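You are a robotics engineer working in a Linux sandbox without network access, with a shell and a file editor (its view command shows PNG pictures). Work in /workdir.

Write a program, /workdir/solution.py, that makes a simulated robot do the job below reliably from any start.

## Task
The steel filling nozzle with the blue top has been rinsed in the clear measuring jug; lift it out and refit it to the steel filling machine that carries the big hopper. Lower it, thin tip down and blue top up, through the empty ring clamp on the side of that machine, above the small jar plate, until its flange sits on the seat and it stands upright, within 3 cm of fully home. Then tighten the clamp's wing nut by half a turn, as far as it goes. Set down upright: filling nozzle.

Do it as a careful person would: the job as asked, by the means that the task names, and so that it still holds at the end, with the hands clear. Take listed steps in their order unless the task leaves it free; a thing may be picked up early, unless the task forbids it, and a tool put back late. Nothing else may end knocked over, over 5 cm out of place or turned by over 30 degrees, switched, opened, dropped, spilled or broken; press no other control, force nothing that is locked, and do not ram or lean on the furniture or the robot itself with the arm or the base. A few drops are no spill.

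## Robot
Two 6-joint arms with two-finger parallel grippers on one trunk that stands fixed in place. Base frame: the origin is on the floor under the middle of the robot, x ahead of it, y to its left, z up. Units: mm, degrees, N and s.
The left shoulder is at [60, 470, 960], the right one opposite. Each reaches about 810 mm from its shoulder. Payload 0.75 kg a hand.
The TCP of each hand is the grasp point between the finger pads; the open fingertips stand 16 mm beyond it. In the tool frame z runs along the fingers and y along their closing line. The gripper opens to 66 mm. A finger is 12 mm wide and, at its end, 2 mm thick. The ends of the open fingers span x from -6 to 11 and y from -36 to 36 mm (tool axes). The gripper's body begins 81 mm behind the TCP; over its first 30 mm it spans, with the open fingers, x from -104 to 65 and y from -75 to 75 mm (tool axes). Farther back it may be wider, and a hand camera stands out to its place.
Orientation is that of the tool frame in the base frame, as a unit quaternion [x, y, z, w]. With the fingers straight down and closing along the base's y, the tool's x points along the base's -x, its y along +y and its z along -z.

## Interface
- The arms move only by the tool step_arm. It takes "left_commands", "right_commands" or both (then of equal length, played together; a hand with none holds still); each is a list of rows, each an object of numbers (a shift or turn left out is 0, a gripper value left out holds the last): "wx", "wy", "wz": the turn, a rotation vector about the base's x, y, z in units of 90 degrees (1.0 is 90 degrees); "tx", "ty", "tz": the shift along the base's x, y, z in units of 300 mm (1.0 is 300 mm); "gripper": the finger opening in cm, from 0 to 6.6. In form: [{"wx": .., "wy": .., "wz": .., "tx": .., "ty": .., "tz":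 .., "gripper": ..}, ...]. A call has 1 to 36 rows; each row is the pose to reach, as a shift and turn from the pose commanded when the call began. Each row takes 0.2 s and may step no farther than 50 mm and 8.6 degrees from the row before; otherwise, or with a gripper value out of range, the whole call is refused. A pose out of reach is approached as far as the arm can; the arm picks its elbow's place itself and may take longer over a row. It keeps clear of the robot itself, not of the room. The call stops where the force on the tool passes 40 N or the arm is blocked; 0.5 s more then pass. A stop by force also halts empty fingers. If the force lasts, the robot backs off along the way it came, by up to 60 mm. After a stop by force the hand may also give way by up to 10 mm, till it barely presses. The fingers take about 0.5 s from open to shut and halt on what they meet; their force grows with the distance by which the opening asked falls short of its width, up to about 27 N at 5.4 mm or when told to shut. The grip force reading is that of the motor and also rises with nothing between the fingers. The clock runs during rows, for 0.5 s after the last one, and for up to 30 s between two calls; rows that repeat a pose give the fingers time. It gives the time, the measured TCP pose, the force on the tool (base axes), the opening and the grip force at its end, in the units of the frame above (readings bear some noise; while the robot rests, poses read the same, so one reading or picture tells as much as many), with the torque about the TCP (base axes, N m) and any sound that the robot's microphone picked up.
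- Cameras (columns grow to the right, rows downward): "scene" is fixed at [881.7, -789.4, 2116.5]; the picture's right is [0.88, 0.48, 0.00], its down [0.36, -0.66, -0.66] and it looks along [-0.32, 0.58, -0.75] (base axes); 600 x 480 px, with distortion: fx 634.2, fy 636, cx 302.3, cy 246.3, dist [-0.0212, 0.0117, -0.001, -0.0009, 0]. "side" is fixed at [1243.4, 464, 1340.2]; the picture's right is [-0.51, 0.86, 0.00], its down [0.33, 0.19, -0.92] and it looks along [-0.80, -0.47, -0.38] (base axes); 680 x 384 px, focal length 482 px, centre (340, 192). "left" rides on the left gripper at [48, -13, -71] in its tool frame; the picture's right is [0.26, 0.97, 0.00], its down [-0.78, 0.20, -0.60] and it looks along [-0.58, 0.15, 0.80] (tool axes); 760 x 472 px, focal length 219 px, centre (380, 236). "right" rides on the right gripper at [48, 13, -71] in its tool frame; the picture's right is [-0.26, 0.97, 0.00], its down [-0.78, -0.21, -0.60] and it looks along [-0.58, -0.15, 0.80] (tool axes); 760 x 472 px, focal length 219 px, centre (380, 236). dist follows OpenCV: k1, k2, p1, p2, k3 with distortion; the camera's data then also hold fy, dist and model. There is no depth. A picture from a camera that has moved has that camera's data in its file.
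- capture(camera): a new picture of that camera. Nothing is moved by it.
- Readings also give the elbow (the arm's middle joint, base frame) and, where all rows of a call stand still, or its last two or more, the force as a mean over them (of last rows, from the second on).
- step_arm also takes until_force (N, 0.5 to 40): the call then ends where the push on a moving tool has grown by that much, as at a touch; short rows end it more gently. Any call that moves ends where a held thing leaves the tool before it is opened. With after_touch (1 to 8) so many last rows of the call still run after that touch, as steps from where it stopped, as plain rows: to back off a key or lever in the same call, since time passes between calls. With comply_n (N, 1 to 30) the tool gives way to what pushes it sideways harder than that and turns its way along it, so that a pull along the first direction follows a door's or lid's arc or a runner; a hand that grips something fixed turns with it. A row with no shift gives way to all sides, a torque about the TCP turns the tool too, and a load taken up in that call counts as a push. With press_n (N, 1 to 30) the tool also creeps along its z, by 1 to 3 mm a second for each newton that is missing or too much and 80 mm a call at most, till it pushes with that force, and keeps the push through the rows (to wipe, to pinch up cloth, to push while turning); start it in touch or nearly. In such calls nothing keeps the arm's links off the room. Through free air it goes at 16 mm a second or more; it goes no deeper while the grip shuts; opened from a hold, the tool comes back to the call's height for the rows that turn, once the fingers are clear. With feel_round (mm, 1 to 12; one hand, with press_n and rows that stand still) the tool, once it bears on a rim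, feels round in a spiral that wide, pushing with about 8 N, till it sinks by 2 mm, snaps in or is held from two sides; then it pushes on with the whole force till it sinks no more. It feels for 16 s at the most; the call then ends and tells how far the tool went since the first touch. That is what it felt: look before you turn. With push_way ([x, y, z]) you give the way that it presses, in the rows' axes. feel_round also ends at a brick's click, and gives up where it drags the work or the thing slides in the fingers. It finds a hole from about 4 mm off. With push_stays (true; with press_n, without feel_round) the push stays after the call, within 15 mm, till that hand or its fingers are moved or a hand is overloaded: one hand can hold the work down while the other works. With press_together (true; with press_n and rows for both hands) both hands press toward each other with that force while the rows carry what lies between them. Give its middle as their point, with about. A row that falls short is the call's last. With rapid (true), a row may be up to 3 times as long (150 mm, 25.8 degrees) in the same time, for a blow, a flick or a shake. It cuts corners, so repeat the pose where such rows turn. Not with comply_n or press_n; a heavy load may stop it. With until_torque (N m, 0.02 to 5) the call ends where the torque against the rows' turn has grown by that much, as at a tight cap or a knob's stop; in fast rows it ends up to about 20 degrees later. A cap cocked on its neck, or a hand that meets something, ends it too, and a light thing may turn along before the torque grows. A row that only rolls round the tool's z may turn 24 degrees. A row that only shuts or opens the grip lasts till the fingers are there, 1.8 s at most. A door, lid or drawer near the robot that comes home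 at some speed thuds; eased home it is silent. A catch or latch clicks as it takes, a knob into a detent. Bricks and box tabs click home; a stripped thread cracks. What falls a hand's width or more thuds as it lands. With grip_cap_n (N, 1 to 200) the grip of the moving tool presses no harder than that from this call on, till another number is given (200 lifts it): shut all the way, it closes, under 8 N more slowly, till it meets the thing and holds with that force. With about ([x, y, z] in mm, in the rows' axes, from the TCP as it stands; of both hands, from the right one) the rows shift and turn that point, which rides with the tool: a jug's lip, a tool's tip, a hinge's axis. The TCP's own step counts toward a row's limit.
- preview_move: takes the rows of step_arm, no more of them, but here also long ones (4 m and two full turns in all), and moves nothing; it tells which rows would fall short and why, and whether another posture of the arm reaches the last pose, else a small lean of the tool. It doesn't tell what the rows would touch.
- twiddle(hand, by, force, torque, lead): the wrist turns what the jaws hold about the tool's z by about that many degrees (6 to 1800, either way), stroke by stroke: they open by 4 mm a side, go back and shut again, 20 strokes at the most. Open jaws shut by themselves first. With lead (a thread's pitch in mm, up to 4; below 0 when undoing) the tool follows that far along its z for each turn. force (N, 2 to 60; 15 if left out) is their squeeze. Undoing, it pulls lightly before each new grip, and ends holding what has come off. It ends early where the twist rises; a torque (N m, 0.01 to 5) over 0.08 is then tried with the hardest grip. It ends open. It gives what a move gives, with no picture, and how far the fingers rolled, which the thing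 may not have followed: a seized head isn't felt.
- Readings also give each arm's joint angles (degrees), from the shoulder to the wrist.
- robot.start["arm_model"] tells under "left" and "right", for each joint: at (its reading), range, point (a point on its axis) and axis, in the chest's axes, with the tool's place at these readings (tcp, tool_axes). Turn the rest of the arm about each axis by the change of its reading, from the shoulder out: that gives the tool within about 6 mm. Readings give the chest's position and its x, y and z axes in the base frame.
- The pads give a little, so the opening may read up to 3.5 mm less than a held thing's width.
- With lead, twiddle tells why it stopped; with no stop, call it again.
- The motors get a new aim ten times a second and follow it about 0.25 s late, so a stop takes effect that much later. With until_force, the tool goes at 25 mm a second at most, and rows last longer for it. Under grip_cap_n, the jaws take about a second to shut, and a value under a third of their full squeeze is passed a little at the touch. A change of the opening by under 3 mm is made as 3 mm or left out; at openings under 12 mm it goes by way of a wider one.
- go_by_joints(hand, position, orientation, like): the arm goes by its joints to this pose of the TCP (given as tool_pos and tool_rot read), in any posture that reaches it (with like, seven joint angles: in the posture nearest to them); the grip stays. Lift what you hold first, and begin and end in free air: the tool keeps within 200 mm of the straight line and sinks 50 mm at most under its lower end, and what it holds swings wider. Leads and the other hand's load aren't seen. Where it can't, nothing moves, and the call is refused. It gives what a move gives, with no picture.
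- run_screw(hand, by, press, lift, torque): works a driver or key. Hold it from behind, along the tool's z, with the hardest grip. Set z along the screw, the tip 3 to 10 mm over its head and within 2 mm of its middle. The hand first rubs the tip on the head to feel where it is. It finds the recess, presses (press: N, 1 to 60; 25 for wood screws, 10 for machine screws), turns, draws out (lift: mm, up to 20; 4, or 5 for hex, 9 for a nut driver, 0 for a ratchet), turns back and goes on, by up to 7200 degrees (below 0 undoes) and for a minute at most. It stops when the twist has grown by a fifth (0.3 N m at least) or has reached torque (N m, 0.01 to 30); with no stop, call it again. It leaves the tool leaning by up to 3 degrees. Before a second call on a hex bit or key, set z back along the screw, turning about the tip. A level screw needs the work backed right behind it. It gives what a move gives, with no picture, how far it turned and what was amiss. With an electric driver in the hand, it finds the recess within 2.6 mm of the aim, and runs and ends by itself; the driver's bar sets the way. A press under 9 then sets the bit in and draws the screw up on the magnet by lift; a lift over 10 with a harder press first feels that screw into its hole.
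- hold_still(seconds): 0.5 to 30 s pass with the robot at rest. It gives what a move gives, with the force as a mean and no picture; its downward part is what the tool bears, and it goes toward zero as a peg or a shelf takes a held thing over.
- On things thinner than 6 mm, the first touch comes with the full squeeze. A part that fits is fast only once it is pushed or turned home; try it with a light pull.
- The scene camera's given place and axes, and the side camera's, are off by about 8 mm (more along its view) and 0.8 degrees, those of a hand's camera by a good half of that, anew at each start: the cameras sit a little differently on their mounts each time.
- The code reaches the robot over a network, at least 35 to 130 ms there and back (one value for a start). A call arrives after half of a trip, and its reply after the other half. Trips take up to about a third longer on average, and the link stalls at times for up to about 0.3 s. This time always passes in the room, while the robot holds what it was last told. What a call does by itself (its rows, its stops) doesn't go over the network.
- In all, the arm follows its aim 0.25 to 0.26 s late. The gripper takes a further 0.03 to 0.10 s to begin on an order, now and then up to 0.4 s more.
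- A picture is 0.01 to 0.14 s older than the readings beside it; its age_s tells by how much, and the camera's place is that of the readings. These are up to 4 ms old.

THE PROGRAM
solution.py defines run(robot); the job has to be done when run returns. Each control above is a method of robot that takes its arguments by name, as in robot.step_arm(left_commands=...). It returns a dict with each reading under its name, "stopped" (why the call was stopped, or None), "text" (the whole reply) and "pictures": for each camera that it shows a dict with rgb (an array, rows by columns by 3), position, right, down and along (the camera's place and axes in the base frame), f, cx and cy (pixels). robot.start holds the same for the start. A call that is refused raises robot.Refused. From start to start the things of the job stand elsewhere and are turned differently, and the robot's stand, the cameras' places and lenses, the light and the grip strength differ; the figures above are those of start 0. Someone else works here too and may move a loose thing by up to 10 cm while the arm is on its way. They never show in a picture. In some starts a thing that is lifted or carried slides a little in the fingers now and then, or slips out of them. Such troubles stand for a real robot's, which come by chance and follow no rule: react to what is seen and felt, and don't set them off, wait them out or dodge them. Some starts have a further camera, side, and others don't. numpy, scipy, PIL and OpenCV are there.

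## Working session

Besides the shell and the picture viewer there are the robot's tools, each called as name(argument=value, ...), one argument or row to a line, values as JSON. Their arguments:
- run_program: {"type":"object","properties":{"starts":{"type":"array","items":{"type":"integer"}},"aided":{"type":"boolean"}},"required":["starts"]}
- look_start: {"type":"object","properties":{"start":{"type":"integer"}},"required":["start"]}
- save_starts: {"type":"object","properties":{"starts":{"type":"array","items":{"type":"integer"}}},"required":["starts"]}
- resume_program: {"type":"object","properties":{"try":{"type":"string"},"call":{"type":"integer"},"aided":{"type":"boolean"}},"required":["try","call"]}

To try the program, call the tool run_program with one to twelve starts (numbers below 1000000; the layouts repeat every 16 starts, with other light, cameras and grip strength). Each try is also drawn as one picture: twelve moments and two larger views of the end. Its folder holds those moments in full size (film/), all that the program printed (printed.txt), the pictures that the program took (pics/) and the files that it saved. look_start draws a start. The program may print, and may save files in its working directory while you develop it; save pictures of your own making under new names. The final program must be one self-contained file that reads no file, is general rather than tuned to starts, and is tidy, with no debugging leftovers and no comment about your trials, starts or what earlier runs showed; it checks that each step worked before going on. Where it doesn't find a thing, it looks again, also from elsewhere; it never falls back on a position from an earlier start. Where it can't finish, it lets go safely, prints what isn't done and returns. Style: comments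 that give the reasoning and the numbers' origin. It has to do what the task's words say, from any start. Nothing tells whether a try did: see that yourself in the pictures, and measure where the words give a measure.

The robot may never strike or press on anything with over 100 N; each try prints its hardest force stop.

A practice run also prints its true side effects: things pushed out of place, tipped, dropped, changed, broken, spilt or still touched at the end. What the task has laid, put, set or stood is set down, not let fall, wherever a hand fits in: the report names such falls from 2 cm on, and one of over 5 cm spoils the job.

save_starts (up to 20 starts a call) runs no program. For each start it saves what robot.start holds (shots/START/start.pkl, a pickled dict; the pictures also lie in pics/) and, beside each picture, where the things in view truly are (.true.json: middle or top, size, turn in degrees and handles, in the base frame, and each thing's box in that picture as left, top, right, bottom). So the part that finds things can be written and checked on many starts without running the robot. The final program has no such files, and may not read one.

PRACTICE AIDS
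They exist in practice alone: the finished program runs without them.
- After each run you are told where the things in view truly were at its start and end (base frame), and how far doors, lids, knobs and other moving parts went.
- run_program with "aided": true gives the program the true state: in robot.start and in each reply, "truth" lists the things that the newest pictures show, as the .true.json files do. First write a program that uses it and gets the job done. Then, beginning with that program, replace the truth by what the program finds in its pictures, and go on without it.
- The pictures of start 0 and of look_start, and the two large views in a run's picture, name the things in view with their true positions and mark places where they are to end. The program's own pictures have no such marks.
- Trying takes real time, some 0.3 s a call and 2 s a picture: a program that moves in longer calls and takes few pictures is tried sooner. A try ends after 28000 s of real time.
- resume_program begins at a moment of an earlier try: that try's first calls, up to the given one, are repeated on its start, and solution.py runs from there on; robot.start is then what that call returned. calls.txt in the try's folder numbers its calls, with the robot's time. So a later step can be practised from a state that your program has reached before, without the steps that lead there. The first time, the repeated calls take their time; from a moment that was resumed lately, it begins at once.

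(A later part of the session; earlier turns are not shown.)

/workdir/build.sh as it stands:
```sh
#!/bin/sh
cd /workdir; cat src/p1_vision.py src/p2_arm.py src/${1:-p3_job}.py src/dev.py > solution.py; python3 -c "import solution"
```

```bash
cd /workdir; cat src/p2_arm.py; cat src/dev.py; cat lib.py
```

```text
# ---------------------------------------------------------------- the arm

class Arm:
    """One arm, moved to true poses: it allows for its joints' zero errors and for their friction."""

    JOINTS = [0, 1, 3, 4, 5, 6]     # of the seven in the readings; the third is fixed
    ROW_SHIFT, ROW_TURN, ROWS = 45.0, 8.0, 36       # within step_arm's limits

    def __init__(self, robot, side, room):
        self.robot, self.side, self.room = robot, side, room
        start, model = robot.start, robot.start['arm_model'][side]
        chest, origin = np.array(start['chest axes']).T, np.array(start['chest position'])
        self.model_angles = np.array(model['at'])[self.JOINTS]
        self.limits = np.array(model['range'])[self.JOINTS]
        self.pivots = np.array(model['point'])[self.JOINTS] @ chest.T + origin
        self.hinges = unit(np.array(model['axis'])[self.JOINTS] @ chest.T)
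        self.model_pos = chest @ model['tcp'] + origin
        self.model_axes = Rotation.from_matrix(chest @ np.array(model['tool_axes']).T).as_matrix()
        self.shoulder = self.pivots[1]
        self.reach = np.linalg.norm(np.diff(self.pivots[[1, 2, 4]], axis=0), axis=1).sum()     # of the wrist
        self.hand_length = np.linalg.norm(self.model_pos - self.pivots[4])
        # Six zero errors, which together turn the hand by 2 to 6 degrees, and the camera's turn on its mount.
        self.errors = np.zeros(9)
        self.error_cov = np.diag([2.0] * 6 + [0.5] * 3) ** 2
        self.note(start)
        self.aim = self.read_pos, self.read_axes    # the commanded pose, from which rows count
        self.way = np.ones(6, int)                  # 1 where a joint last turned forward, else 0
        self.bear(False)
        camera = View(start['pictures'][side])
        self.camera_given = (camera.pos - self.read_pos) @ self.read_axes
        self.camera_pos, self.camera_axes = self.camera_given, self.read_axes.T @ camera.axes
        self.camera_checked = 0.0
        self.start_view = self.place(start['pictures'][side])

    # ---- kinematics

    def forward(self, angles):
        """The tool's position and axes, and each joint's pivot and hinge, at these angles."""
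        axes, shift, pivots, hinges = np.eye(3), np.zeros(3), [], []
        for pivot, hinge, spin in zip(self.pivots, self.hinges, turn(self.hinges * (angles - self.model_angles)[:, None])):
            pivots.append(axes @ pivot + shift)
            hinges.append(axes @ hinge)
            axes = axes @ spin
            shift = pivots[-1] - axes @ pivot
        return axes @ self.model_pos + shift, axes @ self.model_axes, np.array(pivots), np.array(hinges)

    def inverse(self, pos, axes, angles):
        """The angles for a pose, sought from the given ones, and by how many mm they miss it."""
        lever = 200.0       # a turn counts as the shift that it makes a hand's length away
        for _ in range(50):
            at, at_axes, pivots, hinges = self.forward(angles)
            miss = np.r_[pos - at, lever * np.radians(turn_between(at_axes, axes))]
            if np.abs(miss).max() < 0.05:
                break
            slope = np.r_[np.cross(hinges, at - pivots).T, lever * hinges.T]
            step = np.degrees(slope.T @ np.linalg.solve(slope @ slope.T + 25 * np.eye(6), miss))
            angles = np.clip(angles + step * min(1, 25 / np.abs(step).max()), *self.limits.T)
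        return angles, np.linalg.norm(miss)

    def postures(self, pos, axes):
        """The sets of angles that reach a pose with the elbow up, those with the wrist bent upward first."""
        waist = self.model_angles[0] + self.hinges[0, 2] * (bearing(pos - self.shoulder)
                                                             - bearing(self.pivots[4] - self.shoulder))
        found = []
        for wrist in grid([-135, -45, 45, 135], [-40, 40], [-100, 100]):
            angles, miss = self.inverse(pos, axes, np.r_[waist, 0, 90, wrist])
            if miss < 1 and not any(np.abs(angles - other).max() < 5 for other in found):
                found.append(angles)
        return sorted(found, key=lambda angles: angles[4])

    def wrist_for(self, pos, axes):
        return pos - self.hand_length * axes[:, 2] - self.shoulder

    def slack(self, pos, axes):
        """How much farther the arm could stretch at a pose."""
        return self.reach - np.linalg.norm(self.wrist_for(pos, axes))

    def ease(self, pos, axes, bend):
        """How comfortably the arm holds its hand level at a pose: 1 is ample, and below 0 it can't.

        With the camera on top, the hand can't lie in the arm's own plane: its roll joint ends there. So the
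        wrist stays bent to one side, to the left with bend 1 and to the right with -1.
        """
        wrist = self.wrist_for(pos, axes)
        bent = bend * ((bearing(axes[:, 2]) - bearing(wrist) + 180) % 360 - 180)
        return min(1, self.slack(pos, axes) / 40, (np.linalg.norm(wrist[:2]) - 130) / 130,
                   (bent - 6) / 14, (100 - bent) / 20)

    def roll_room(self, angles):
        """How far the last joint lets the hand roll clockwise from these angles."""
        forward = self.hinges[5] @ self.model_axes[:, 2] > 0
        return abs(self.limits[5, int(forward)] - angles[5])

    def line_to(self, angles, pos, axes, shares):
        """The angles along the straight way from these angles to a pose, or None if it leaves the arm's reach."""
        first_pos, first_axes = self.forward(angles)[:2]
        spin, path = turn_between(first_axes, axes), []
        for share in shares:
            angles, miss = self.inverse(first_pos + share * (pos - first_pos), turn(share * spin) @ first_axes, angles)
            if miss > 2:
                return None
            path.append(angles)
        return path

    # ---- readings

    def note(self, reply):
        def reading(name):
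            return np.array(reply[f'{self.side}_{name}'], float)

        self.read_pos, self.read_axes = reading('tool_pos'), Rotation.from_quat(reading('tool_rot')).as_matrix()
        # The pose is read more finely than the angles are.
        self.read_angles = self.inverse(self.read_pos, self.read_axes, reading('joint angles')[self.JOINTS])[0]
        self.opening, self.grip_force = float(reading('gripper_width')), float(reading('finger_force'))

    @property
    def angles(self):
        return self.read_angles + self.errors[:6]

    @property
    def pos(self):
        return self.forward(self.angles)[0]

    @property
    def axes(self):
        return self.forward(self.angles)[1]

    def pin(self, point):
        """A place as the arm saw it; unpin gives it back with all that was learnt of the errors since."""
        return self.read_angles, (point - self.pos) @ self.axes

    def unpin(self, pin):
        pos, axes = self.forward(pin[0] + self.errors[:6])[:2]
        return pos + axes @ pin[1]

    # ---- the hand's camera

    def look(self):
        return self.place(self.robot.capture(camera=self.side)['pictures'][self.side])

    def place(self, picture):
        """The view from where the camera truly is. Its room edges refine the errors, by a Kalman step."""
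        view = View(picture)
        # The arm creeps a little after a move; the picture's place is the later reading.
        self.read_pos = view.pos - self.read_axes @ self.camera_given
        self.read_angles = self.inverse(self.read_pos, self.read_axes, self.read_angles)[0]

        def mount():
            axes = turn(self.errors[6:]) @ self.camera_axes
            view.pos, view.axes = self.camera_pos, axes
            if self.camera_checked < 0.7 and self.opening > 60:
                shift, seen = find_camera_shift(view, self.opening)
                if seen > max(0.4, self.camera_checked):
                    self.camera_pos, self.camera_checked = self.camera_pos + shift, seen
            view.pos, view.axes = self.pos + self.axes @ self.camera_pos, self.axes @ axes

        mount()
        self.error_cov += np.diag([0.05] * 6 + [0.0] * 3) ** 2      # the links' sag changes with the posture
        slope = np.c_[self.forward(self.angles)[3].T, self.axes]
        doubt = slope @ self.error_cov @ slope.T
        error, cov = view_error(view, self.room, np.clip(3 * np.sqrt(doubt.diagonal().max()), 2, 9))
        weight = np.linalg.inv(doubt + cov + np.eye(3) * 0.05 ** 2)
        if error @ weight @ error < 60:     # beyond that, other edges were taken for the room's
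            gain = self.error_cov @ slope.T @ weight
            self.errors += gain @ error
            self.error_cov -= gain @ slope @ self.error_cov
        mount()
        return view

    # ---- moving

    def bear(self, loaded):
        """Takes note of a load that is taken up or put down; what was learnt of the friction no longer holds."""
        self.loaded, self.more_lead = loaded, np.zeros((2, 6))

    def lead(self, angles, way):
        """How far the command must run ahead of each joint to turn it that way.

        Measured: friction and weight add up while the shoulder or the elbow rises, and all but cancel while it
        sinks. The shoulder's share grows with the wrist's reach. The nozzle's weight bends both a little more.
        """
        reach = np.linalg.norm((self.forward(angles)[2][4] - self.shoulder)[:2])
        usual = np.array([[-0.1, -0.0062 * reach, -0.8, -0.2, -0.2, -0.15], [0.1, -0.1, 0.05, 0.2, 0.2, 0.15]])
        return (usual + self.more_lead)[way, range(6)] + self.loaded * np.array([0, -0.6, -0.4, 0, 0, 0])

    def send(self, poses, opening=None):
        """Commands these poses, as the motors read them, row by row. False if the arm was stopped."""
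        for first in range(0, len(poses), self.ROWS):
            rows, part = [], poses[first:first + self.ROWS]
            for pos, axes in part:
                row = np.r_[(pos - self.aim[0]) / 300, turn_between(self.aim[1], axes) / 90]
                rows.append(dict(zip(('tx', 'ty', 'tz', 'wx', 'wy', 'wz'), row.tolist())))
                if opening is not None:
                    rows[-1]['gripper'] = opening / 10
            reply = self.robot.step_arm(**{self.side + '_commands': rows})
            self.note(reply)
            self.aim = part[-1]
            if reply['stopped'] or 'out of reach' in reply['text']:
                # The robot has reset the commanded pose; a move by the joints to where it stands makes it known.
                self.swing_to(self.angles + self.lead(self.angles, self.way))
                return False
        return True

    def follow(self, path, learn=True):
        """Runs through these true angles, a row for each."""
        poses, before, moved = [self.aim], self.angles, np.zeros(6, bool)
        for i, angles in enumerate(path):
            # A joint changes its way only for a move that counts: 0.04 degrees is half a mm at arm's length.
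            change = path[min(i + 2, len(path) - 1)] - before
            self.way = np.where(np.abs(change) > 0.04, change > 0, self.way)
            moved |= np.abs(change) > 0.04
            before = angles
            pos, axes = self.forward(angles - self.errors[:6] + self.lead(angles, self.way))[:2]
            shift, spin = pos - poses[-1][0], turn_between(poses[-1][1], axes)
            pieces = int(max(np.linalg.norm(shift) / self.ROW_SHIFT, np.linalg.norm(spin) / self.ROW_TURN)) + 1
            poses += [(pos - k / pieces * shift, turn(-k / pieces * spin) @ axes) for k in range(pieces - 1, -1, -1)]
        arrived = self.send(poses[1:] + poses[-1:])
        if learn and arrived:
            # The wrist's joints end up some 0.3 degrees off at random, so they learn more slowly.
            more = moved * [0.5, 0.7, 0.7, 0.3, 0.4, 0.3] * np.clip(path[-1] - self.angles, -1, 1)
            self.more_lead[self.way, range(6)] = np.clip(self.more_lead[self.way, range(6)] + more, -1.5, 1.5)
        return arrived

    def go(self, pos, axes=None, speed=120.0, learn=True):
        """Moves straight to a pose, starting and ending gently; speed is the mean, in mm a second."""
        axes = self.axes if axes is None else axes
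        for speed in (speed, speed / 3):    # in a stretched arm, friction alone can pass for a force and stop it
            way = max(np.linalg.norm(pos - self.pos), 4 * np.linalg.norm(turn_between(self.axes, axes)))
            time = np.linspace(0, 1, int(way / (0.2 * speed)) + 3)[1:]
            path = self.line_to(self.angles, pos, axes, time * time * (3 - 2 * time))
            if path is None:
                raise Unfinished('a pose is out of the arm\'s reach')
            if self.follow(path, learn):
                return
        raise Unfinished('the arm is blocked')

    def settle(self, pos, axes, within, point=(0, 0, 0), speed=60.0):
        """Moves to a pose and corrects till a point of the tool frame is within so many mm along x, y and z."""
        for _ in range(5):
            self.go(pos, axes, speed)
            if np.linalg.norm((self.pos - pos + (self.axes - axes) @ point) / within) < 1:
                break

    def swing_to(self, angles):
        """Moves by the joints, as a change of the wrist's posture needs."""
        angles = angles - self.errors[:6]
        pos, axes = self.forward(angles)[:2]
        self.way = (angles > self.read_angles).astype(int)
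        reply = self.robot.go_by_joints(hand=self.side, position=pos.tolist(), like=np.insert(angles, 2, 0).tolist(),
                                        orientation=Rotation.from_matrix(axes).as_quat().tolist())
        self.note(reply)
        self.aim = (self.read_pos, self.read_axes) if reply['stopped'] else (pos, axes)
        if reply['stopped']:
            raise Unfinished('the arm is blocked')

    def travel(self, pos, axes):
        """Takes the empty hand to a level pose high in free air; straight, if the wrist is in its posture."""
        postures = self.postures(pos, axes)
        if not postures:
            raise Unfinished('a pose is out of the arm\'s reach')
        path = self.line_to(self.angles, pos, axes, line(0, 1, 20))
        if self.angles[4] < 0 and path and np.abs(path[-1] - postures[0]).max() < 5:
            self.go(pos, axes)
        else:
            self.swing_to(postures[0])

    def fingers(self, opening):
        self.send([self.aim] * 4, opening)


# ================= dev hook =================
import pickle as _pk, time as _time, traceback as _tb
np.set_printoptions(precision=1, suppress=True, linewidth=200)
_out = open('dev.txt', 'w'); _print = print
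def print(*a, **k):
    _print(*a, file=_out, flush=True)
    if not str(a[0]).startswith(' '): _print('#%d' % len(_LOG), *a)
_LOG = []; _FITS = []; _ARMS = []
class _Spy:
    def __init__(s, robot): s._r = robot; s.start = robot.start; s.Refused = robot.Refused; s.n = 0
    def __getattr__(s, name):
        f = getattr(s._r, name)
        def call(**kw):
            r = f(**kw); s.n += 1
            _LOG.append((name, kw, r))
            for t in r.get('truth') or []:
                if name == 'capture' and t['name'] in ('wide filling nozzle',): print('      truth', t.get('centre'), 'tilt', t.get('tilt'), t.get('foot_top_z'), [(u['name'][:6], u.get('now', u.get('centre'))) for u in r['truth'] if u['name'] in ('clamp wing nut', 'nozzle clamp', 'lotion jug')])
            return r
        return call
_init = Arm.__init__
def _init2(s, *a): _init(s, *a); _ARMS.append(s); print('  arm', s.side, 'cam', s.camera_pos - s.camera_given, '%.2f' % s.camera_checked, 'err', s.errors)
Arm.__init__ = _init2
def _state(s):
    r = _LOG[-1][2]
    return 'F%s w%.1f/%.0f%s' % (np.round(r[s.side + '_wrist_force']).astype(int), s.opening, s.grip_force, ' STOP ' + str(r['stopped']) if r['stopped'] else '') + (' ' + r['text'].split('\n')[-1] if 'sound' in r['text'] or 'heard' in r['text'] else '')
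_follow = Arm.follow
def _follow2(s, path, *a, **k):
    n = len(_LOG); ok = _follow(s, path, *a, **k); p, R = s.forward(path[-1])[:2]
    print('  #%d t%.0f go' % (len(_LOG), _LOG[-1][2]['clock']), p, 'err', s.pos - p, turn_between(R, s.axes), 'dq', s.angles - path[-1], ''.join('-+'[w] for w in s.way), _state(s))
    if not ok: print('stopped', [(l[2]['stopped'] or l[2]['text'][-200:])[:90] for l in _LOG[n:-1]][-1:])
    return ok
Arm.follow = _follow2
_swing = Arm.swing_to
def _swing2(s, q): _swing(s, q); print('  #%d swing' % len(_LOG), s.side, q, s.pos, _state(s))
Arm.swing_to = _swing2
_fing = Arm.fingers
def _fing2(s, *a, **k): _fing(s, *a, **k); print('  #%d fingers' % len(_LOG), a, s.pos, _state(s))
Arm.fingers = _fing2
_look = Arm.look
_VIEWS = []
def _look2(s):
    e = s.errors.copy(); v = _look(s); v.call = len(_LOG); v.tool = (s.pos, s.axes); v.angles = s.angles
    _VIEWS.append(v); print('  #%d look' % len(_LOG), 'derr', s.errors - e); return v
Arm.look = _look2
_search = Edges.search
def _search2(s, shape, *a, **k):
    pose, seen = _search(s, shape, *a, **k)
    if hasattr(s.view, 'call') and seen > 0.25:
        px, nrm, sg = trace(s.view, shape(pose)); d, w = s.nearest(px, nrm, sg, 2)
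        s.view.__dict__.setdefault('marks', []).append((px, (np.abs(d) < .7) & (w > .4), seen))
    return pose, seen
Edges.search = _search2
_fn = find_nozzle
def find_nozzle(*a, **k):
    n = _fn(*a, **k); print('     nozzle', n.top, np.degrees(n.axis[:2]), '%.2f' % n.seen, 'lean range', a[3]); return n
_fr = find_ring
def find_ring(view, room, guess, *a, **k):
    r = _fr(view, room, guess, *a, **k); print('     ring', r[0], 'vs guess', r[0] - guess, '%.2f' % r[1]); return r
def _note(name, text):
    f = getattr(Job, name)
    def g(s, *a, **k):
        n = len(_LOG); r = f(s, *a, **k); t = text(s, a, r)
        if t: print(name, 'from #%d' % n, t)
        return r
    setattr(Job, name, g)
_note('stand_up', lambda s, a, r: 'lean %.1f' % s.nozzle.lean)
_note('lower_to', lambda s, a, r: r >= 9 and a[0][2] > s.ring[2] - 90 and 'CAUGHT %s' % (s.nozzle.tip - s.ring))
_note('stroke', lambda s, a, r: str(r))
_sh = Job.see_held
def _sh2(s):
    h = s.held; v = _sh(s); d = s.held.top - h.top; a = angle_between(s.held.axis, h.axis)
    if np.linalg.norm(d) > 3 or a > 2: print('slid', d, '%.1f deg' % a, 'tip', s.nozzle.tip)
    return v
Job.see_held = _sh2
_sn = Job.see_nozzle
def _sn2(s, *a):
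    h = s.nozzle; r = _sn(s, *a)
    if not r: print('nozzle not seen')
    elif s.held is None and np.linalg.norm(s.nozzle.top - h.top) > 30: print('nozzle moved', s.nozzle.top - h.top, 'lean %.0f' % s.nozzle.lean)
    return r
Job.see_nozzle = _sn2
_run = run
def run(robot):
    spy = _Spy(robot); t = _time.time()
    try: _run(spy)
    except Exception: print(_tb.format_exc())
    print('calls', len(_LOG), 'real %.0f s' % (_time.time() - t))
    for v in _VIEWS:
        k = 2; im = cv2.resize(v.rgb[..., ::-1].astype(np.uint8), None, fx=k, fy=k, interpolation=cv2.INTER_CUBIC)
        for px, ok, seen in getattr(v, 'marks', []):
            for p, o in zip(px, ok):
                if np.abs(p).max() < 2000: cv2.circle(im, tuple(np.round(((p + .5) * k - .5) * 16).astype(int).tolist()), 16, (0, 255, 0) if o else (0, 0, 255), -1, cv2.LINE_AA, 4)
        cv2.imwrite('fit_%03d.jpg' % v.call, im)
    for name, kw, r in _LOG:
        for p in r.get('pictures', {}).values(): p['rgb'] = np.asarray(p['rgb'], np.uint8)
    _pk.dump(dict(start=robot.start, log=_LOG, views=[dict(call=v.call, pos=v.pos, axes=v.axes, tool=v.tool, angles=v.angles) for v in _VIEWS]), open('log.pkl', 'wb'))
"""offline replay helpers (dev only)"""
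import pickle, glob, sys, time, numpy as np, cv2
exec(''.join(open(f'/workdir/src/{n}.py').read() for n in ('p1_vision','p2_arm','p3_job')))
np.set_printoptions(precision=1, suppress=True, linewidth=200)
class Fake: pass
def load(run):
    d=pickle.load(open(glob.glob(f'/workdir/runs/{run}/log.pkl')[0],'rb')); return d
def replay(run, side=None):
    """yields (call, arm, picture, truth) for each hand capture, with the arm's readings noted; caller does arm.place"""
    d=load(run); r=Fake(); r.start=d['start']
    side=side or [kw['camera'] for n,kw,_ in d['log'] if n=='capture' and kw['camera'] in('left','right')][-1]
    a=Arm(r,side,np.eye(3))
    for i,(n,kw,rep) in enumerate(d['log']):
        if n=='capture':
            if kw['camera']==side: yield i+1,a,rep['pictures'][side],{u['name']:u for u in rep.get('truth') or []}
        elif side+'_tool_pos' in rep: a.note(rep)
def views(run):
    """(call, view as placed in the run, tool pose, truth)"""
    d=load(run)
    for v in d['views']:
        n,kw,rep=d['log'][v['call']-1]; w=View(rep['pictures'][kw['camera']]); w.pos,w.axes=v['pos'],v['axes']
        yield v['call'],w,v['tool'],{u['name']:u for u in rep.get('truth') or []}
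def draw(view, outlines, k=2, box=None):
    im=cv2.resize(view.rgb[...,::-1].astype(np.uint8),None,fx=k,fy=k,interpolation=cv2.INTER_CUBIC)
    for o,col in zip(outlines,[(0,255,0),(0,0,255),(255,0,255),(0,255,255)]):
        for p in trace(view,o)[0]:
            if np.abs(p).max()<2000: cv2.circle(im,tuple(np.round(((p+.5)*k-.5)*16).astype(int).tolist()),14,col,-1,cv2.LINE_AA,4)
    return im if box is None else im[box[1]*k:box[3]*k,box[0]*k:box[2]*k]
```

```bash
cd /workdir; ./build.sh; ls runs | tail -20
```

```text
008_start0
009_start0
010_start0
011_start0
012_start0
013_start0
014_start1
014_start11
014_start14
014_start2
014_start3
014_start4
015_start1
015_start13
015_start14
015_start3
015_start4
015_start5
015_start6
015_start7
```

run_program(
  starts=[4,7,14,2,0,8,9,15],
  aided=true,
)

```text
start 4: the program ran to its end; ended at 180 s after 125 calls; force stops 0; side effects: none; picture: runs/016_start4/film.png
truly, at the start (base frame, mm): wide filling nozzle middle [375.0, -198.0, 968.0], turned -90.0 degrees; nozzle holder top [650.0, -80.0, 918.0], turned -90.0 degrees; clamp wing nut middle [624.0, -128.0, 1023.0], turned to 180.0 degrees (shut 0.0, open 180.0); lotion jug middle [375.0, -213.0, 920.0], turned -90.0 degrees; filler power switch middle [575.0, 340.0, 955.0], turned to 90.0 degrees (shut 0.0, open 90.0); nozzle clamp middle [633.0, -90.0, 1024.0], turned to 0.0 degrees (shut 0.0, open 40.0); rear clamp half middle [667.0, -90.0, 1024.0], turned to 0.0 degrees (shut 0.0, open 40.0); dose dial middle [575.0, 210.0, 955.0], turned to 120.0 degrees (shut 0.0, open 120.0); fill button middle [575.0, 80.0, 951.0], slid to -0.0 (shut 0.0, open 3.0); open cream jar middle [545.0, -390.0, 868.0], turned -40.0 degrees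; seals drawer middle [402.0, -270.0, 738.0], slid to 0.0 (shut 0.0, open 340.0)
truly, at the end (base frame, mm): wide filling nozzle middle [650.0, -81.0, 1044.0], turned -63.0 degrees; nozzle holder top [650.0, -80.0, 918.0], turned -90.0 degrees; clamp wing nut middle [624.0, -128.0, 1023.0], turned to -0.0 degrees (shut 0.0, open 180.0); nozzle clamp middle [633.0, -90.0, 1024.0], turned to -0.0 degrees (shut 0.0, open 40.0); rear clamp half middle [667.0, -90.0, 1024.0], turned to -0.0 degrees (shut 0.0, open 40.0); lotion jug middle [372.0, -205.0, 920.0], turned -92.0 degrees; fill button middle [575.0, 80.0, 951.0], slid to -0.0 (shut 0.0, open 3.0); purge cup middle [750.0, -190.0, 876.0], turned -90.0 degrees; hopper lid middle [750.0, 75.0, 1282.0], turned -90.0 degrees; open cream jar middle [545.0, -390.0, 868.0], turned -40.0 degrees; filler power switch middle [575.0, 340.0, 955.0], turned to 90.0 degrees (shut 0.0, open 90.0); dose dial middle [575.0, 210.0, 955.0], turned to 120.0 degrees (shut 0.0, open 120.0); fine filling nozzle middle [905.0, 10.0, 974.0], turned -90.0 degrees
truly, parts that move: clamp wing nut turns from 0 (shut) to 180 (open) degrees: 180 at the start, -0 to 180 on the way, -0 at the end; filler power switch turns from 0 (shut) to 90 (open) degrees: 90 at the start, 90 to 90 on the way, 90 at the end; nozzle clamp turns from 0 (shut) to 40 (open) degrees: 0 at the start, 0 to 0.1 on the way, -0 at the end; rear clamp half turns from 0 (shut) to 40 (open) degrees: 0 at the start, 0 to 0.1 on the way, -0 at the end; dose dial turns from 0 (shut) to 120 (open) degrees: 120 at the start, 120 to 120 on the way, 120 at the end; fill button slides from 0 (shut) to 3 (open) mm: -0 at the start, -0 to -0 on the way, -0 at the end; seals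 drawer slides from 0 (shut) to 340 (open) mm: 0 at the start, 0 to 0 on the way, 0 at the end; filler piston slides from 0 (shut) to 40 (open) mm: -0 at the start, -0 to -0 on the way, -0 at the end
#14 slid [-14.8   0.1   0. ] 0.4 deg tip [ 380.  -199.9  852.4]
#23 stand_up from #14 lean 0.6
#24 nozzle moved [ 78.3   7.8 -25.1] lean 29
#42 slid [-9.7  1.5 -4.2] 2.3 deg tip [ 372.2 -198.2  852.9]
#51 stand_up from #39 lean 0.1
#65 slid [-16.1  -0.1  -0.4] 0.3 deg tip [ 378.1 -193.8  853.1]
#74 stand_up from #65 lean 0.2
#123 stroke from #111 (180, np.True_)
#125 Done.
#125 calls 125 real 272 s

start 7: the program ran to its end; ended at 91 s after 61 calls; force stops 0; side effects: filler gasket was pushed out of place; nozzle wide is still touched; picture: runs/016_start7/film.png
truly, at the start (base frame, mm): wide filling nozzle middle [475.0, -47.0, 968.0], turned -90.0 degrees; nozzle holder top [750.0, 320.0, 918.0], turned -90.0 degrees; clamp wing nut middle [724.0, 272.0, 1023.0], turned to 180.0 degrees (shut 0.0, open 180.0); lotion jug middle [475.0, -62.0, 920.0], turned -90.0 degrees
truly, at the end (base frame, mm): wide filling nozzle middle [466.0, -28.0, 966.0], turned -105.0 degrees; nozzle holder top [750.0, 320.0, 918.0], turned -90.0 degrees; clamp wing nut middle [724.0, 272.0, 1023.0], turned to 180.0 degrees (shut 0.0, open 180.0); lotion jug middle [477.0, -58.0, 920.0], turned -90.0 degrees; open cream jar middle [645.0, 10.0, 868.0], turned -40.0 degrees; open cream jar middle [660.0, -75.0, 868.0], turned -15.0 degrees; jar cap middle [655.0, -190.0, 886.0], turned -90.0 degrees; seals drawer middle [502.0, 130.0, 738.0], slid to 0.0 (shut 0.0, open 340.0); filled cream jar middle [655.0, -190.0, 868.0], turned -90.0 degrees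; jar cap middle [645.0, -275.0, 886.0], turned -50.0 degrees; filled cream jar middle [645.0, -275.0, 868.0], turned -50.0 degrees; nozzle clamp middle [733.0, 310.0, 1024.0], turned to 0.0 degrees (shut 0.0, open 40.0)
truly, parts that move: clamp wing nut turns from 0 (shut) to 180 (open) degrees: 180 at the start, 180 to 180 on the way, 180 at the end; nozzle clamp turns from 0 (shut) to 40 (open) degrees: 0 at the start, 0 to 0 on the way, 0 at the end; rear clamp half turns from 0 (shut) to 40 (open) degrees: 0 at the start, 0 to 0 on the way, 0 at the end; fill button slides from 0 (shut) to 3 (open) mm: -0 at the start, -0 to -0 on the way, -0 at the end; dose dial turns from 0 (shut) to 120 (open) degrees: 120 at the start, 120 to 120 on the way, 120 at the end; seals drawer slides from 0 (shut) to 340 (open) mm: 0 at the start, 0 to 0 on the way, 0 at the end; packing drawer slides from 0 (shut) to 340 (open) mm: 0 at the start, 0 to 0 on the way, 0 at the end
#19 stopped ['stopped in row 5 (left hand): the held thing left the tool; the commanded pose is now the ']
#21 The nozzle slipped out of the fingers; looking for it.
#27 nozzle moved [-26.1 -70.5 -92.6] lean 29
#47 stand_up from #35 lean 0.3
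#52 nozzle moved [-54.3  54.5 -29. ] lean 31
#61 Not finished: a pose is out of the arm's reach
#61 calls 61 real 204 s

start 14: the program ran to its end; ended at 89 s after 59 calls; force stops 1, the hardest at 57 N; side effects: none; picture: runs/016_start14/film.png
truly, at the start (base frame, mm): wide filling nozzle middle [375.0, -622.0, 968.0], turned -90.0 degrees; nozzle holder top [650.0, -480.0, 918.0], turned -90.0 degrees; clamp wing nut middle [624.0, -528.0, 1023.0], turned to 180.0 degrees (shut 0.0, open 180.0); lotion jug middle [375.0, -637.0, 920.0], turned -90.0 degrees; nozzle clamp middle [633.0, -490.0, 1024.0], turned to 0.0 degrees (shut 0.0, open 40.0); fill button middle [575.0, -320.0, 951.0], slid to -0.0 (shut 0.0, open 3.0); rear clamp half middle [667.0, -490.0, 1024.0], turned to 0.0 degrees (shut 0.0, open 40.0); dose dial middle [575.0, -190.0, 955.0], turned to 120.0 degrees (shut 0.0, open 120.0)
truly, at the end (base frame, mm): wide filling nozzle middle [651.0, -481.0, 1044.0], turned -79.0 degrees; nozzle holder top [650.0, -480.0, 918.0], turned -90.0 degrees; clamp wing nut middle [624.0, -528.0, 1023.0], turned to 0.0 degrees (shut 0.0, open 180.0); nozzle clamp middle [633.0, -490.0, 1024.0], turned to -0.0 degrees (shut 0.0, open 40.0); rear clamp half middle [667.0, -490.0, 1024.0], turned to -0.0 degrees (shut 0.0, open 40.0); lotion jug middle [375.0, -637.0, 920.0], turned -90.0 degrees; fill button middle [575.0, -320.0, 951.0], slid to -0.0 (shut 0.0, open 3.0); purge cup middle [750.0, -590.0, 876.0], turned -90.0 degrees; hopper lid middle [750.0, -325.0, 1282.0], turned -90.0 degrees; open cream jar middle [545.0, -790.0, 868.0], turned -40.0 degrees; dose dial middle [575.0, -190.0, 955.0], turned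 to 120.0 degrees (shut 0.0, open 120.0); fine filling nozzle middle [905.0, -390.0, 974.0], turned -90.0 degrees; open cream jar middle [560.0, -875.0, 868.0], turned -15.0 degrees
truly, parts that move: clamp wing nut turns from 0 (shut) to 180 (open) degrees: 180 at the start, -0 to 180 on the way, 0 at the end; nozzle clamp turns from 0 (shut) to 40 (open) degrees: 0 at the start, 0 to 0.2 on the way, -0 at the end; fill button slides from 0 (shut) to 3 (open) mm: -0 at the start, -0 to -0 on the way, -0 at the end; rear clamp half turns from 0 (shut) to 40 (open) degrees: 0 at the start, 0 to 0.2 on the way, -0 at the end; dose dial turns from 0 (shut) to 120 (open) degrees: 120 at the start, 120 to 120 on the way, 120 at the end; filler piston slides from 0 (shut) to 40 (open) mm: -0 at the start, -0 to -0 on the way, -0 at the end
#26 slid [ -5.9   0.1 -12.1] 3.9 deg tip [ 580.7 -495.3 1062.1]
#57 stroke from #44 (180, np.True_)
#59 Done.
#59 calls 59 real 157 s

start 2: the program ran to its end; ended at 94 s after 60 calls; force stops 0; side effects: none; picture: runs/016_start2/film.png
truly, at the start (base frame, mm): wide filling nozzle middle [382.0, 170.0, 968.0], turned -90.0 degrees; nozzle holder top [700.0, 370.0, 918.0], turned -90.0 degrees; clamp wing nut middle [674.0, 322.0, 1023.0], turned to 180.0 degrees (shut 0.0, open 180.0); lotion jug middle [382.0, 155.0, 920.0], turned -90.0 degrees; nozzle clamp middle [683.0, 360.0, 1024.0], turned to 0.0 degrees (shut 0.0, open 40.0); fill button middle [625.0, 530.0, 951.0], slid to -0.0 (shut 0.0, open 3.0); check scale tare button middle [579.0, -610.0, 867.0], slid to -0.0 (shut 0.0, open 2.0); rear clamp half middle [717.0, 360.0, 1024.0], turned to 0.0 degrees (shut 0.0, open 40.0); jar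 puck middle [630.0, -375.0, 892.0], turned -87.0 degrees
truly, at the end (base frame, mm): wide filling nozzle middle [700.0, 369.0, 1044.0], turned -84.0 degrees; nozzle holder top [700.0, 370.0, 918.0], turned -90.0 degrees; clamp wing nut middle [674.0, 322.0, 1023.0], turned to -0.0 degrees (shut 0.0, open 180.0); nozzle clamp middle [683.0, 360.0, 1024.0], turned to -0.0 degrees (shut 0.0, open 40.0); rear clamp half middle [717.0, 360.0, 1024.0], turned to -0.0 degrees (shut 0.0, open 40.0); fill button middle [625.0, 530.0, 951.0], slid to -0.0 (shut 0.0, open 3.0); lotion jug middle [382.0, 155.0, 920.0], turned -90.0 degrees; purge cup middle [800.0, 260.0, 876.0], turned -90.0 degrees; hopper lid middle [800.0, 525.0, 1282.0], turned -90.0 degrees; open cream jar middle [595.0, 60.0, 868.0], turned -40.0 degrees; dose dial middle [625.0, 660.0, 955.0], turned to 120.0 degrees (shut 0.0, open 120.0); fine filling nozzle middle [955.0, 460.0, 974.0], turned -90.0 degrees; open cream jar middle [610.0, -25.0, 868.0], turned -15.0 degrees; check scale tare button middle [579.0, -610.0, 867.0], slid to -0.0 (shut 0.0, open 2.0); jar puck middle [630.0, -375.0, 892.0], turned -87.0 degrees
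truly, parts that move: clamp wing nut turns from 0 (shut) to 180 (open) degrees: 180 at the start, -0 to 180 on the way, -0 at the end; nozzle clamp turns from 0 (shut) to 40 (open) degrees: 0 at the start, 0 to 0.1 on the way, -0 at the end; fill button slides from 0 (shut) to 3 (open) mm: -0 at the start, -0 to -0 on the way, -0 at the end; check scale tare button slides from 0 (shut) to 2 (open) mm: -0 at the start, -0 to -0 on the way, -0 at the end; rear clamp half turns from 0 (shut) to 40 (open) degrees: 0 at the start, 0 to 0.1 on the way, -0 at the end; dose dial turns from 0 (shut) to 120 (open) degrees: 120 at the start, 120 to 120 on the way, 120 at the end; seals drawer slides from 0 (shut) to 340 (open) mm: 0 at the start, 0 to 0 on the way, 0 at the end; filler piston slides from 0 (shut) to 40 (open) mm: -0 at the start, -0 to -0 on the way, -0 at the end
#12 slid [2.1 1.1 2.2] 0.1 deg tip [387.1 168.4 849.4]
#14 slid [-16.1  -0.1  -6.6] 1.8 deg tip [386.7 167.5 849.8]
#58 stroke from #46 (180, np.True_)
#60 Done.
#60 calls 60 real 161 s

start 0: the program ran to its end; ended at 92 s after 60 calls; force stops 1, the hardest at 57 N; side effects: none; picture: runs/016_start0/film.png
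truly, at the start (base frame, mm): wide filling nozzle middle [475.0, 53.0, 968.0], turned -90.0 degrees; nozzle holder top [750.0, 320.0, 918.0], turned -90.0 degrees; clamp wing nut middle [724.0, 272.0, 1023.0], turned to 180.0 degrees (shut 0.0, open 180.0); lotion jug middle [475.0, 38.0, 920.0], turned -90.0 degrees
truly, at the end (base frame, mm): wide filling nozzle middle [750.0, 319.0, 1044.0], turned -92.0 degrees; nozzle holder top [750.0, 320.0, 918.0], turned -90.0 degrees; clamp wing nut middle [724.0, 272.0, 1023.0], turned to 0.0 degrees (shut 0.0, open 180.0); nozzle clamp middle [733.0, 310.0, 1024.0], turned to -0.0 degrees (shut 0.0, open 40.0); rear clamp half middle [767.0, 310.0, 1024.0], turned to -0.0 degrees (shut 0.0, open 40.0); fill button middle [675.0, 480.0, 951.0], slid to -0.0 (shut 0.0, open 3.0); lotion jug middle [475.0, 38.0, 920.0], turned -90.0 degrees; purge cup middle [850.0, 210.0, 876.0], turned -90.0 degrees; hopper lid middle [850.0, 475.0, 1282.0], turned -90.0 degrees; open cream jar middle [645.0, 10.0, 868.0], turned -40.0 degrees; dose dial middle [675.0, 610.0, 955.0], turned to 120.0 degrees (shut 0.0, open 120.0); seals drawer middle [502.0, 130.0, 738.0], slid to 0.0 (shut 0.0, open 340.0); fine filling nozzle middle [1005.0, 410.0, 974.0], turned -90.0 degrees; open cream jar middle [660.0, -75.0, 868.0], turned -15.0 degrees
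truly, parts that move: clamp wing nut turns from 0 (shut) to 180 (open) degrees: 180 at the start, -0 to 180 on the way, 0 at the end; nozzle clamp turns from 0 (shut) to 40 (open) degrees: 0 at the start, 0 to 0.1 on the way, -0 at the end; rear clamp half turns from 0 (shut) to 40 (open) degrees: 0 at the start, 0 to 0.1 on the way, -0 at the end; fill button slides from 0 (shut) to 3 (open) mm: -0 at the start, -0 to -0 on the way, -0 at the end; dose dial turns from 0 (shut) to 120 (open) degrees: 120 at the start, 120 to 120 on the way, 120 at the end; seals drawer slides from 0 (shut) to 340 (open) mm: 0 at the start, 0 to 0 on the way, 0 at the end; filler piston slides from 0 (shut) to 40 (open) mm: -0 at the start, -0 to -0 on the way, -0 at the end
#58 stroke from #45 (180, np.True_)
#60 Done.
#60 calls 60 real 146 s

start 8: the program ran to its end; ended at 94 s after 62 calls; force stops 0; side effects: none; picture: runs/016_start8/film.png
truly, at the start (base frame, mm): wide filling nozzle middle [475.0, -17.0, 968.0], turned -90.0 degrees; nozzle holder top [750.0, 320.0, 918.0], turned -90.0 degrees; clamp wing nut middle [724.0, 272.0, 1023.0], turned to 180.0 degrees (shut 0.0, open 180.0); lotion jug middle [475.0, -32.0, 920.0], turned -90.0 degrees
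truly, at the end (base frame, mm): wide filling nozzle middle [749.0, 321.0, 1044.0], turned -84.0 degrees; nozzle holder top [750.0, 320.0, 918.0], turned -90.0 degrees; clamp wing nut middle [724.0, 272.0, 1023.0], turned to -0.0 degrees (shut 0.0, open 180.0); nozzle clamp middle [733.0, 310.0, 1024.0], turned to -0.0 degrees (shut 0.0, open 40.0); rear clamp half middle [767.0, 310.0, 1024.0], turned to -0.0 degrees (shut 0.0, open 40.0); fill button middle [675.0, 480.0, 951.0], slid to -0.0 (shut 0.0, open 3.0); purge cup middle [850.0, 210.0, 876.0], turned -90.0 degrees; hopper lid middle [850.0, 475.0, 1282.0], turned -90.0 degrees; open cream jar middle [645.0, 10.0, 868.0], turned -40.0 degrees; dose dial middle [675.0, 610.0, 955.0], turned to 120.0 degrees (shut 0.0, open 120.0); lotion jug middle [475.0, -32.0, 920.0], turned -90.0 degrees; seals drawer middle [502.0, 130.0, 738.0], slid to 0.0 (shut 0.0, open 340.0); fine filling nozzle middle [1005.0, 410.0, 974.0], turned -90.0 degrees; open cream jar middle [660.0, -75.0, 868.0], turned -15.0 degrees
truly, parts that move: clamp wing nut turns from 0 (shut) to 180 (open) degrees: 180 at the start, -0 to 180 on the way, -0 at the end; nozzle clamp turns from 0 (shut) to 40 (open) degrees: 0 at the start, 0 to 0.2 on the way, -0 at the end; rear clamp half turns from 0 (shut) to 40 (open) degrees: 0 at the start, 0 to 0.2 on the way, -0 at the end; fill button slides from 0 (shut) to 3 (open) mm: -0 at the start, -0 to -0 on the way, -0 at the end; dose dial turns from 0 (shut) to 120 (open) degrees: 120 at the start, 120 to 120 on the way, 120 at the end; seals drawer slides from 0 (shut) to 340 (open) mm: 0 at the start, 0 to 0 on the way, 0 at the end; filler piston slides from 0 (shut) to 40 (open)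 mm: -0 at the start, -0 to -0 on the way, -0 at the end
#15 slid [2.2 0.  2.5] 0.0 deg tip [462.4 -17.9 850. ]
#60 stroke from #48 (180, np.True_)
#62 Done.
#62 calls 62 real 144 s

start 9: the program ran to its end; ended at 93 s after 60 calls; force stops 0; side effects: none; picture: runs/016_start9/film.png
truly, at the start (base frame, mm): wide filling nozzle middle [475.0, 19.0, 968.0], turned -90.0 degrees; nozzle holder top [750.0, 320.0, 918.0], turned -90.0 degrees; clamp wing nut middle [724.0, 272.0, 1023.0], turned to 180.0 degrees (shut 0.0, open 180.0); lotion jug middle [475.0, 4.0, 920.0], turned -90.0 degrees
truly, at the end (base frame, mm): wide filling nozzle middle [749.0, 320.0, 1044.0], turned -88.0 degrees; nozzle holder top [750.0, 320.0, 918.0], turned -90.0 degrees; clamp wing nut middle [724.0, 272.0, 1023.0], turned to -0.0 degrees (shut 0.0, open 180.0); nozzle clamp middle [733.0, 310.0, 1024.0], turned to 0.0 degrees (shut 0.0, open 40.0); rear clamp half middle [767.0, 310.0, 1024.0], turned to 0.0 degrees (shut 0.0, open 40.0); fill button middle [675.0, 480.0, 951.0], slid to -0.0 (shut 0.0, open 3.0); purge cup middle [850.0, 210.0, 876.0], turned -90.0 degrees; hopper lid middle [850.0, 475.0, 1282.0], turned -90.0 degrees; lotion jug middle [475.0, 4.0, 920.0], turned -90.0 degrees; open cream jar middle [645.0, 10.0, 868.0], turned -40.0 degrees; dose dial middle [675.0, 610.0, 955.0], turned to 120.0 degrees (shut 0.0, open 120.0); seals drawer middle [502.0, 130.0, 738.0], slid to 0.0 (shut 0.0, open 340.0); fine filling nozzle middle [1005.0, 410.0, 974.0], turned -90.0 degrees; open cream jar middle [660.0, -75.0, 868.0], turned -15.0 degrees
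truly, parts that move: clamp wing nut turns from 0 (shut) to 180 (open) degrees: 180 at the start, -0 to 180 on the way, -0 at the end; nozzle clamp turns from 0 (shut) to 40 (open) degrees: 0 at the start, 0 to 0.3 on the way, 0 at the end; rear clamp half turns from 0 (shut) to 40 (open) degrees: 0 at the start, 0 to 0.3 on the way, 0 at the end; fill button slides from 0 (shut) to 3 (open) mm: -0 at the start, -0 to -0 on the way, -0 at the end; dose dial turns from 0 (shut) to 120 (open) degrees: 120 at the start, 120 to 120 on the way, 120 at the end; seals drawer slides from 0 (shut) to 340 (open) mm: 0 at the start, 0 to 0 on the way, 0 at the end; filler piston slides from 0 (shut) to 40 (open) mm: -0 at the start, -0 to -0 on the way, -0 at the end; filler power switch turns from 0 (shut) to 90 (open) degrees: 90 at the start, 90 to 90 on the way, 90 at the end
#58 stroke from #45 (180, np.True_)
#60 Done.
#60 calls 60 real 153 s

start 15: the program ran to its end; ended at 94 s after 64 calls; force stops 1, the hardest at 40 N; side effects: none; picture: runs/016_start15/film.png
truly, at the start (base frame, mm): wide filling nozzle middle [375.0, -622.0, 968.0], turned -90.0 degrees; nozzle holder top [650.0, -480.0, 918.0], turned -90.0 degrees; clamp wing nut middle [624.0, -528.0, 1023.0], turned to 180.0 degrees (shut 0.0, open 180.0); fill button middle [575.0, -320.0, 951.0], slid to -0.0 (shut 0.0, open 3.0); dose dial middle [575.0, -190.0, 955.0], turned to 120.0 degrees (shut 0.0, open 120.0); nozzle clamp middle [633.0, -490.0, 1024.0], turned to 0.0 degrees (shut 0.0, open 40.0); lotion jug middle [375.0, -637.0, 920.0], turned -90.0 degrees; filler power switch middle [575.0, -60.0, 955.0], turned to 90.0 degrees (shut 0.0, open 90.0);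 rear clamp half middle [667.0, -490.0, 1024.0], turned to 0.0 degrees (shut 0.0, open 40.0)
truly, at the end (base frame, mm): wide filling nozzle middle [650.0, -480.0, 1044.0], turned -86.0 degrees; nozzle holder top [650.0, -480.0, 918.0], turned -90.0 degrees; clamp wing nut middle [624.0, -528.0, 1023.0], turned to 0.1 degrees (shut 0.0, open 180.0); nozzle clamp middle [633.0, -490.0, 1024.0], turned to -0.0 degrees (shut 0.0, open 40.0); rear clamp half middle [667.0, -490.0, 1024.0], turned to -0.0 degrees (shut 0.0, open 40.0); lotion jug middle [375.0, -637.0, 920.0], turned -90.0 degrees; fill button middle [575.0, -320.0, 951.0], slid to -0.0 (shut 0.0, open 3.0); purge cup middle [750.0, -590.0, 876.0], turned -90.0 degrees; hopper lid middle [750.0, -325.0, 1282.0], turned -90.0 degrees; open cream jar middle [545.0, -790.0, 868.0], turned -40.0 degrees; dose dial middle [575.0, -190.0, 955.0], turned to 120.0 degrees (shut 0.0, open 120.0); seals drawer middle [402.0, -670.0, 738.0], slid to 0.0 (shut 0.0, open 340.0); fine filling nozzle middle [905.0, -390.0, 974.0], turned -90.0 degrees; open cream jar middle [560.0, -875.0, 868.0], turned -15.0 degrees
truly, parts that move: clamp wing nut turns from 0 (shut) to 180 (open) degrees: 180 at the start, -0 to 180 on the way, 0.1 at the end; fill button slides from 0 (shut) to 3 (open) mm: -0 at the start, -0 to -0 on the way, -0 at the end; dose dial turns from 0 (shut) to 120 (open) degrees: 120 at the start, 120 to 120 on the way, 120 at the end; nozzle clamp turns from 0 (shut) to 40 (open) degrees: 0 at the start, 0 to 0.4 on the way, -0 at the end; filler power switch turns from 0 (shut) to 90 (open) degrees: 90 at the start, 90 to 90 on the way, 90 at the end; rear clamp half turns from 0 (shut) to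 40 (open) degrees: 0 at the start, 0 to 0.4 on the way, -0 at the end; seals drawer slides from 0 (shut) to 340 (open) mm: 0 at the start, 0 to 0 on the way, 0 at the end; filler piston slides from 0 (shut) to 40 (open) mm: -0 at the start, -0 to -0 on the way, -0 at the end
#56 stopped ['stopped in row 11 (right hand): the force on the tool passed its limit at 40 N (the readin']
#62 stroke from #46 (180, np.True_)
#64 Done.
#64 calls 64 real 158 s
```

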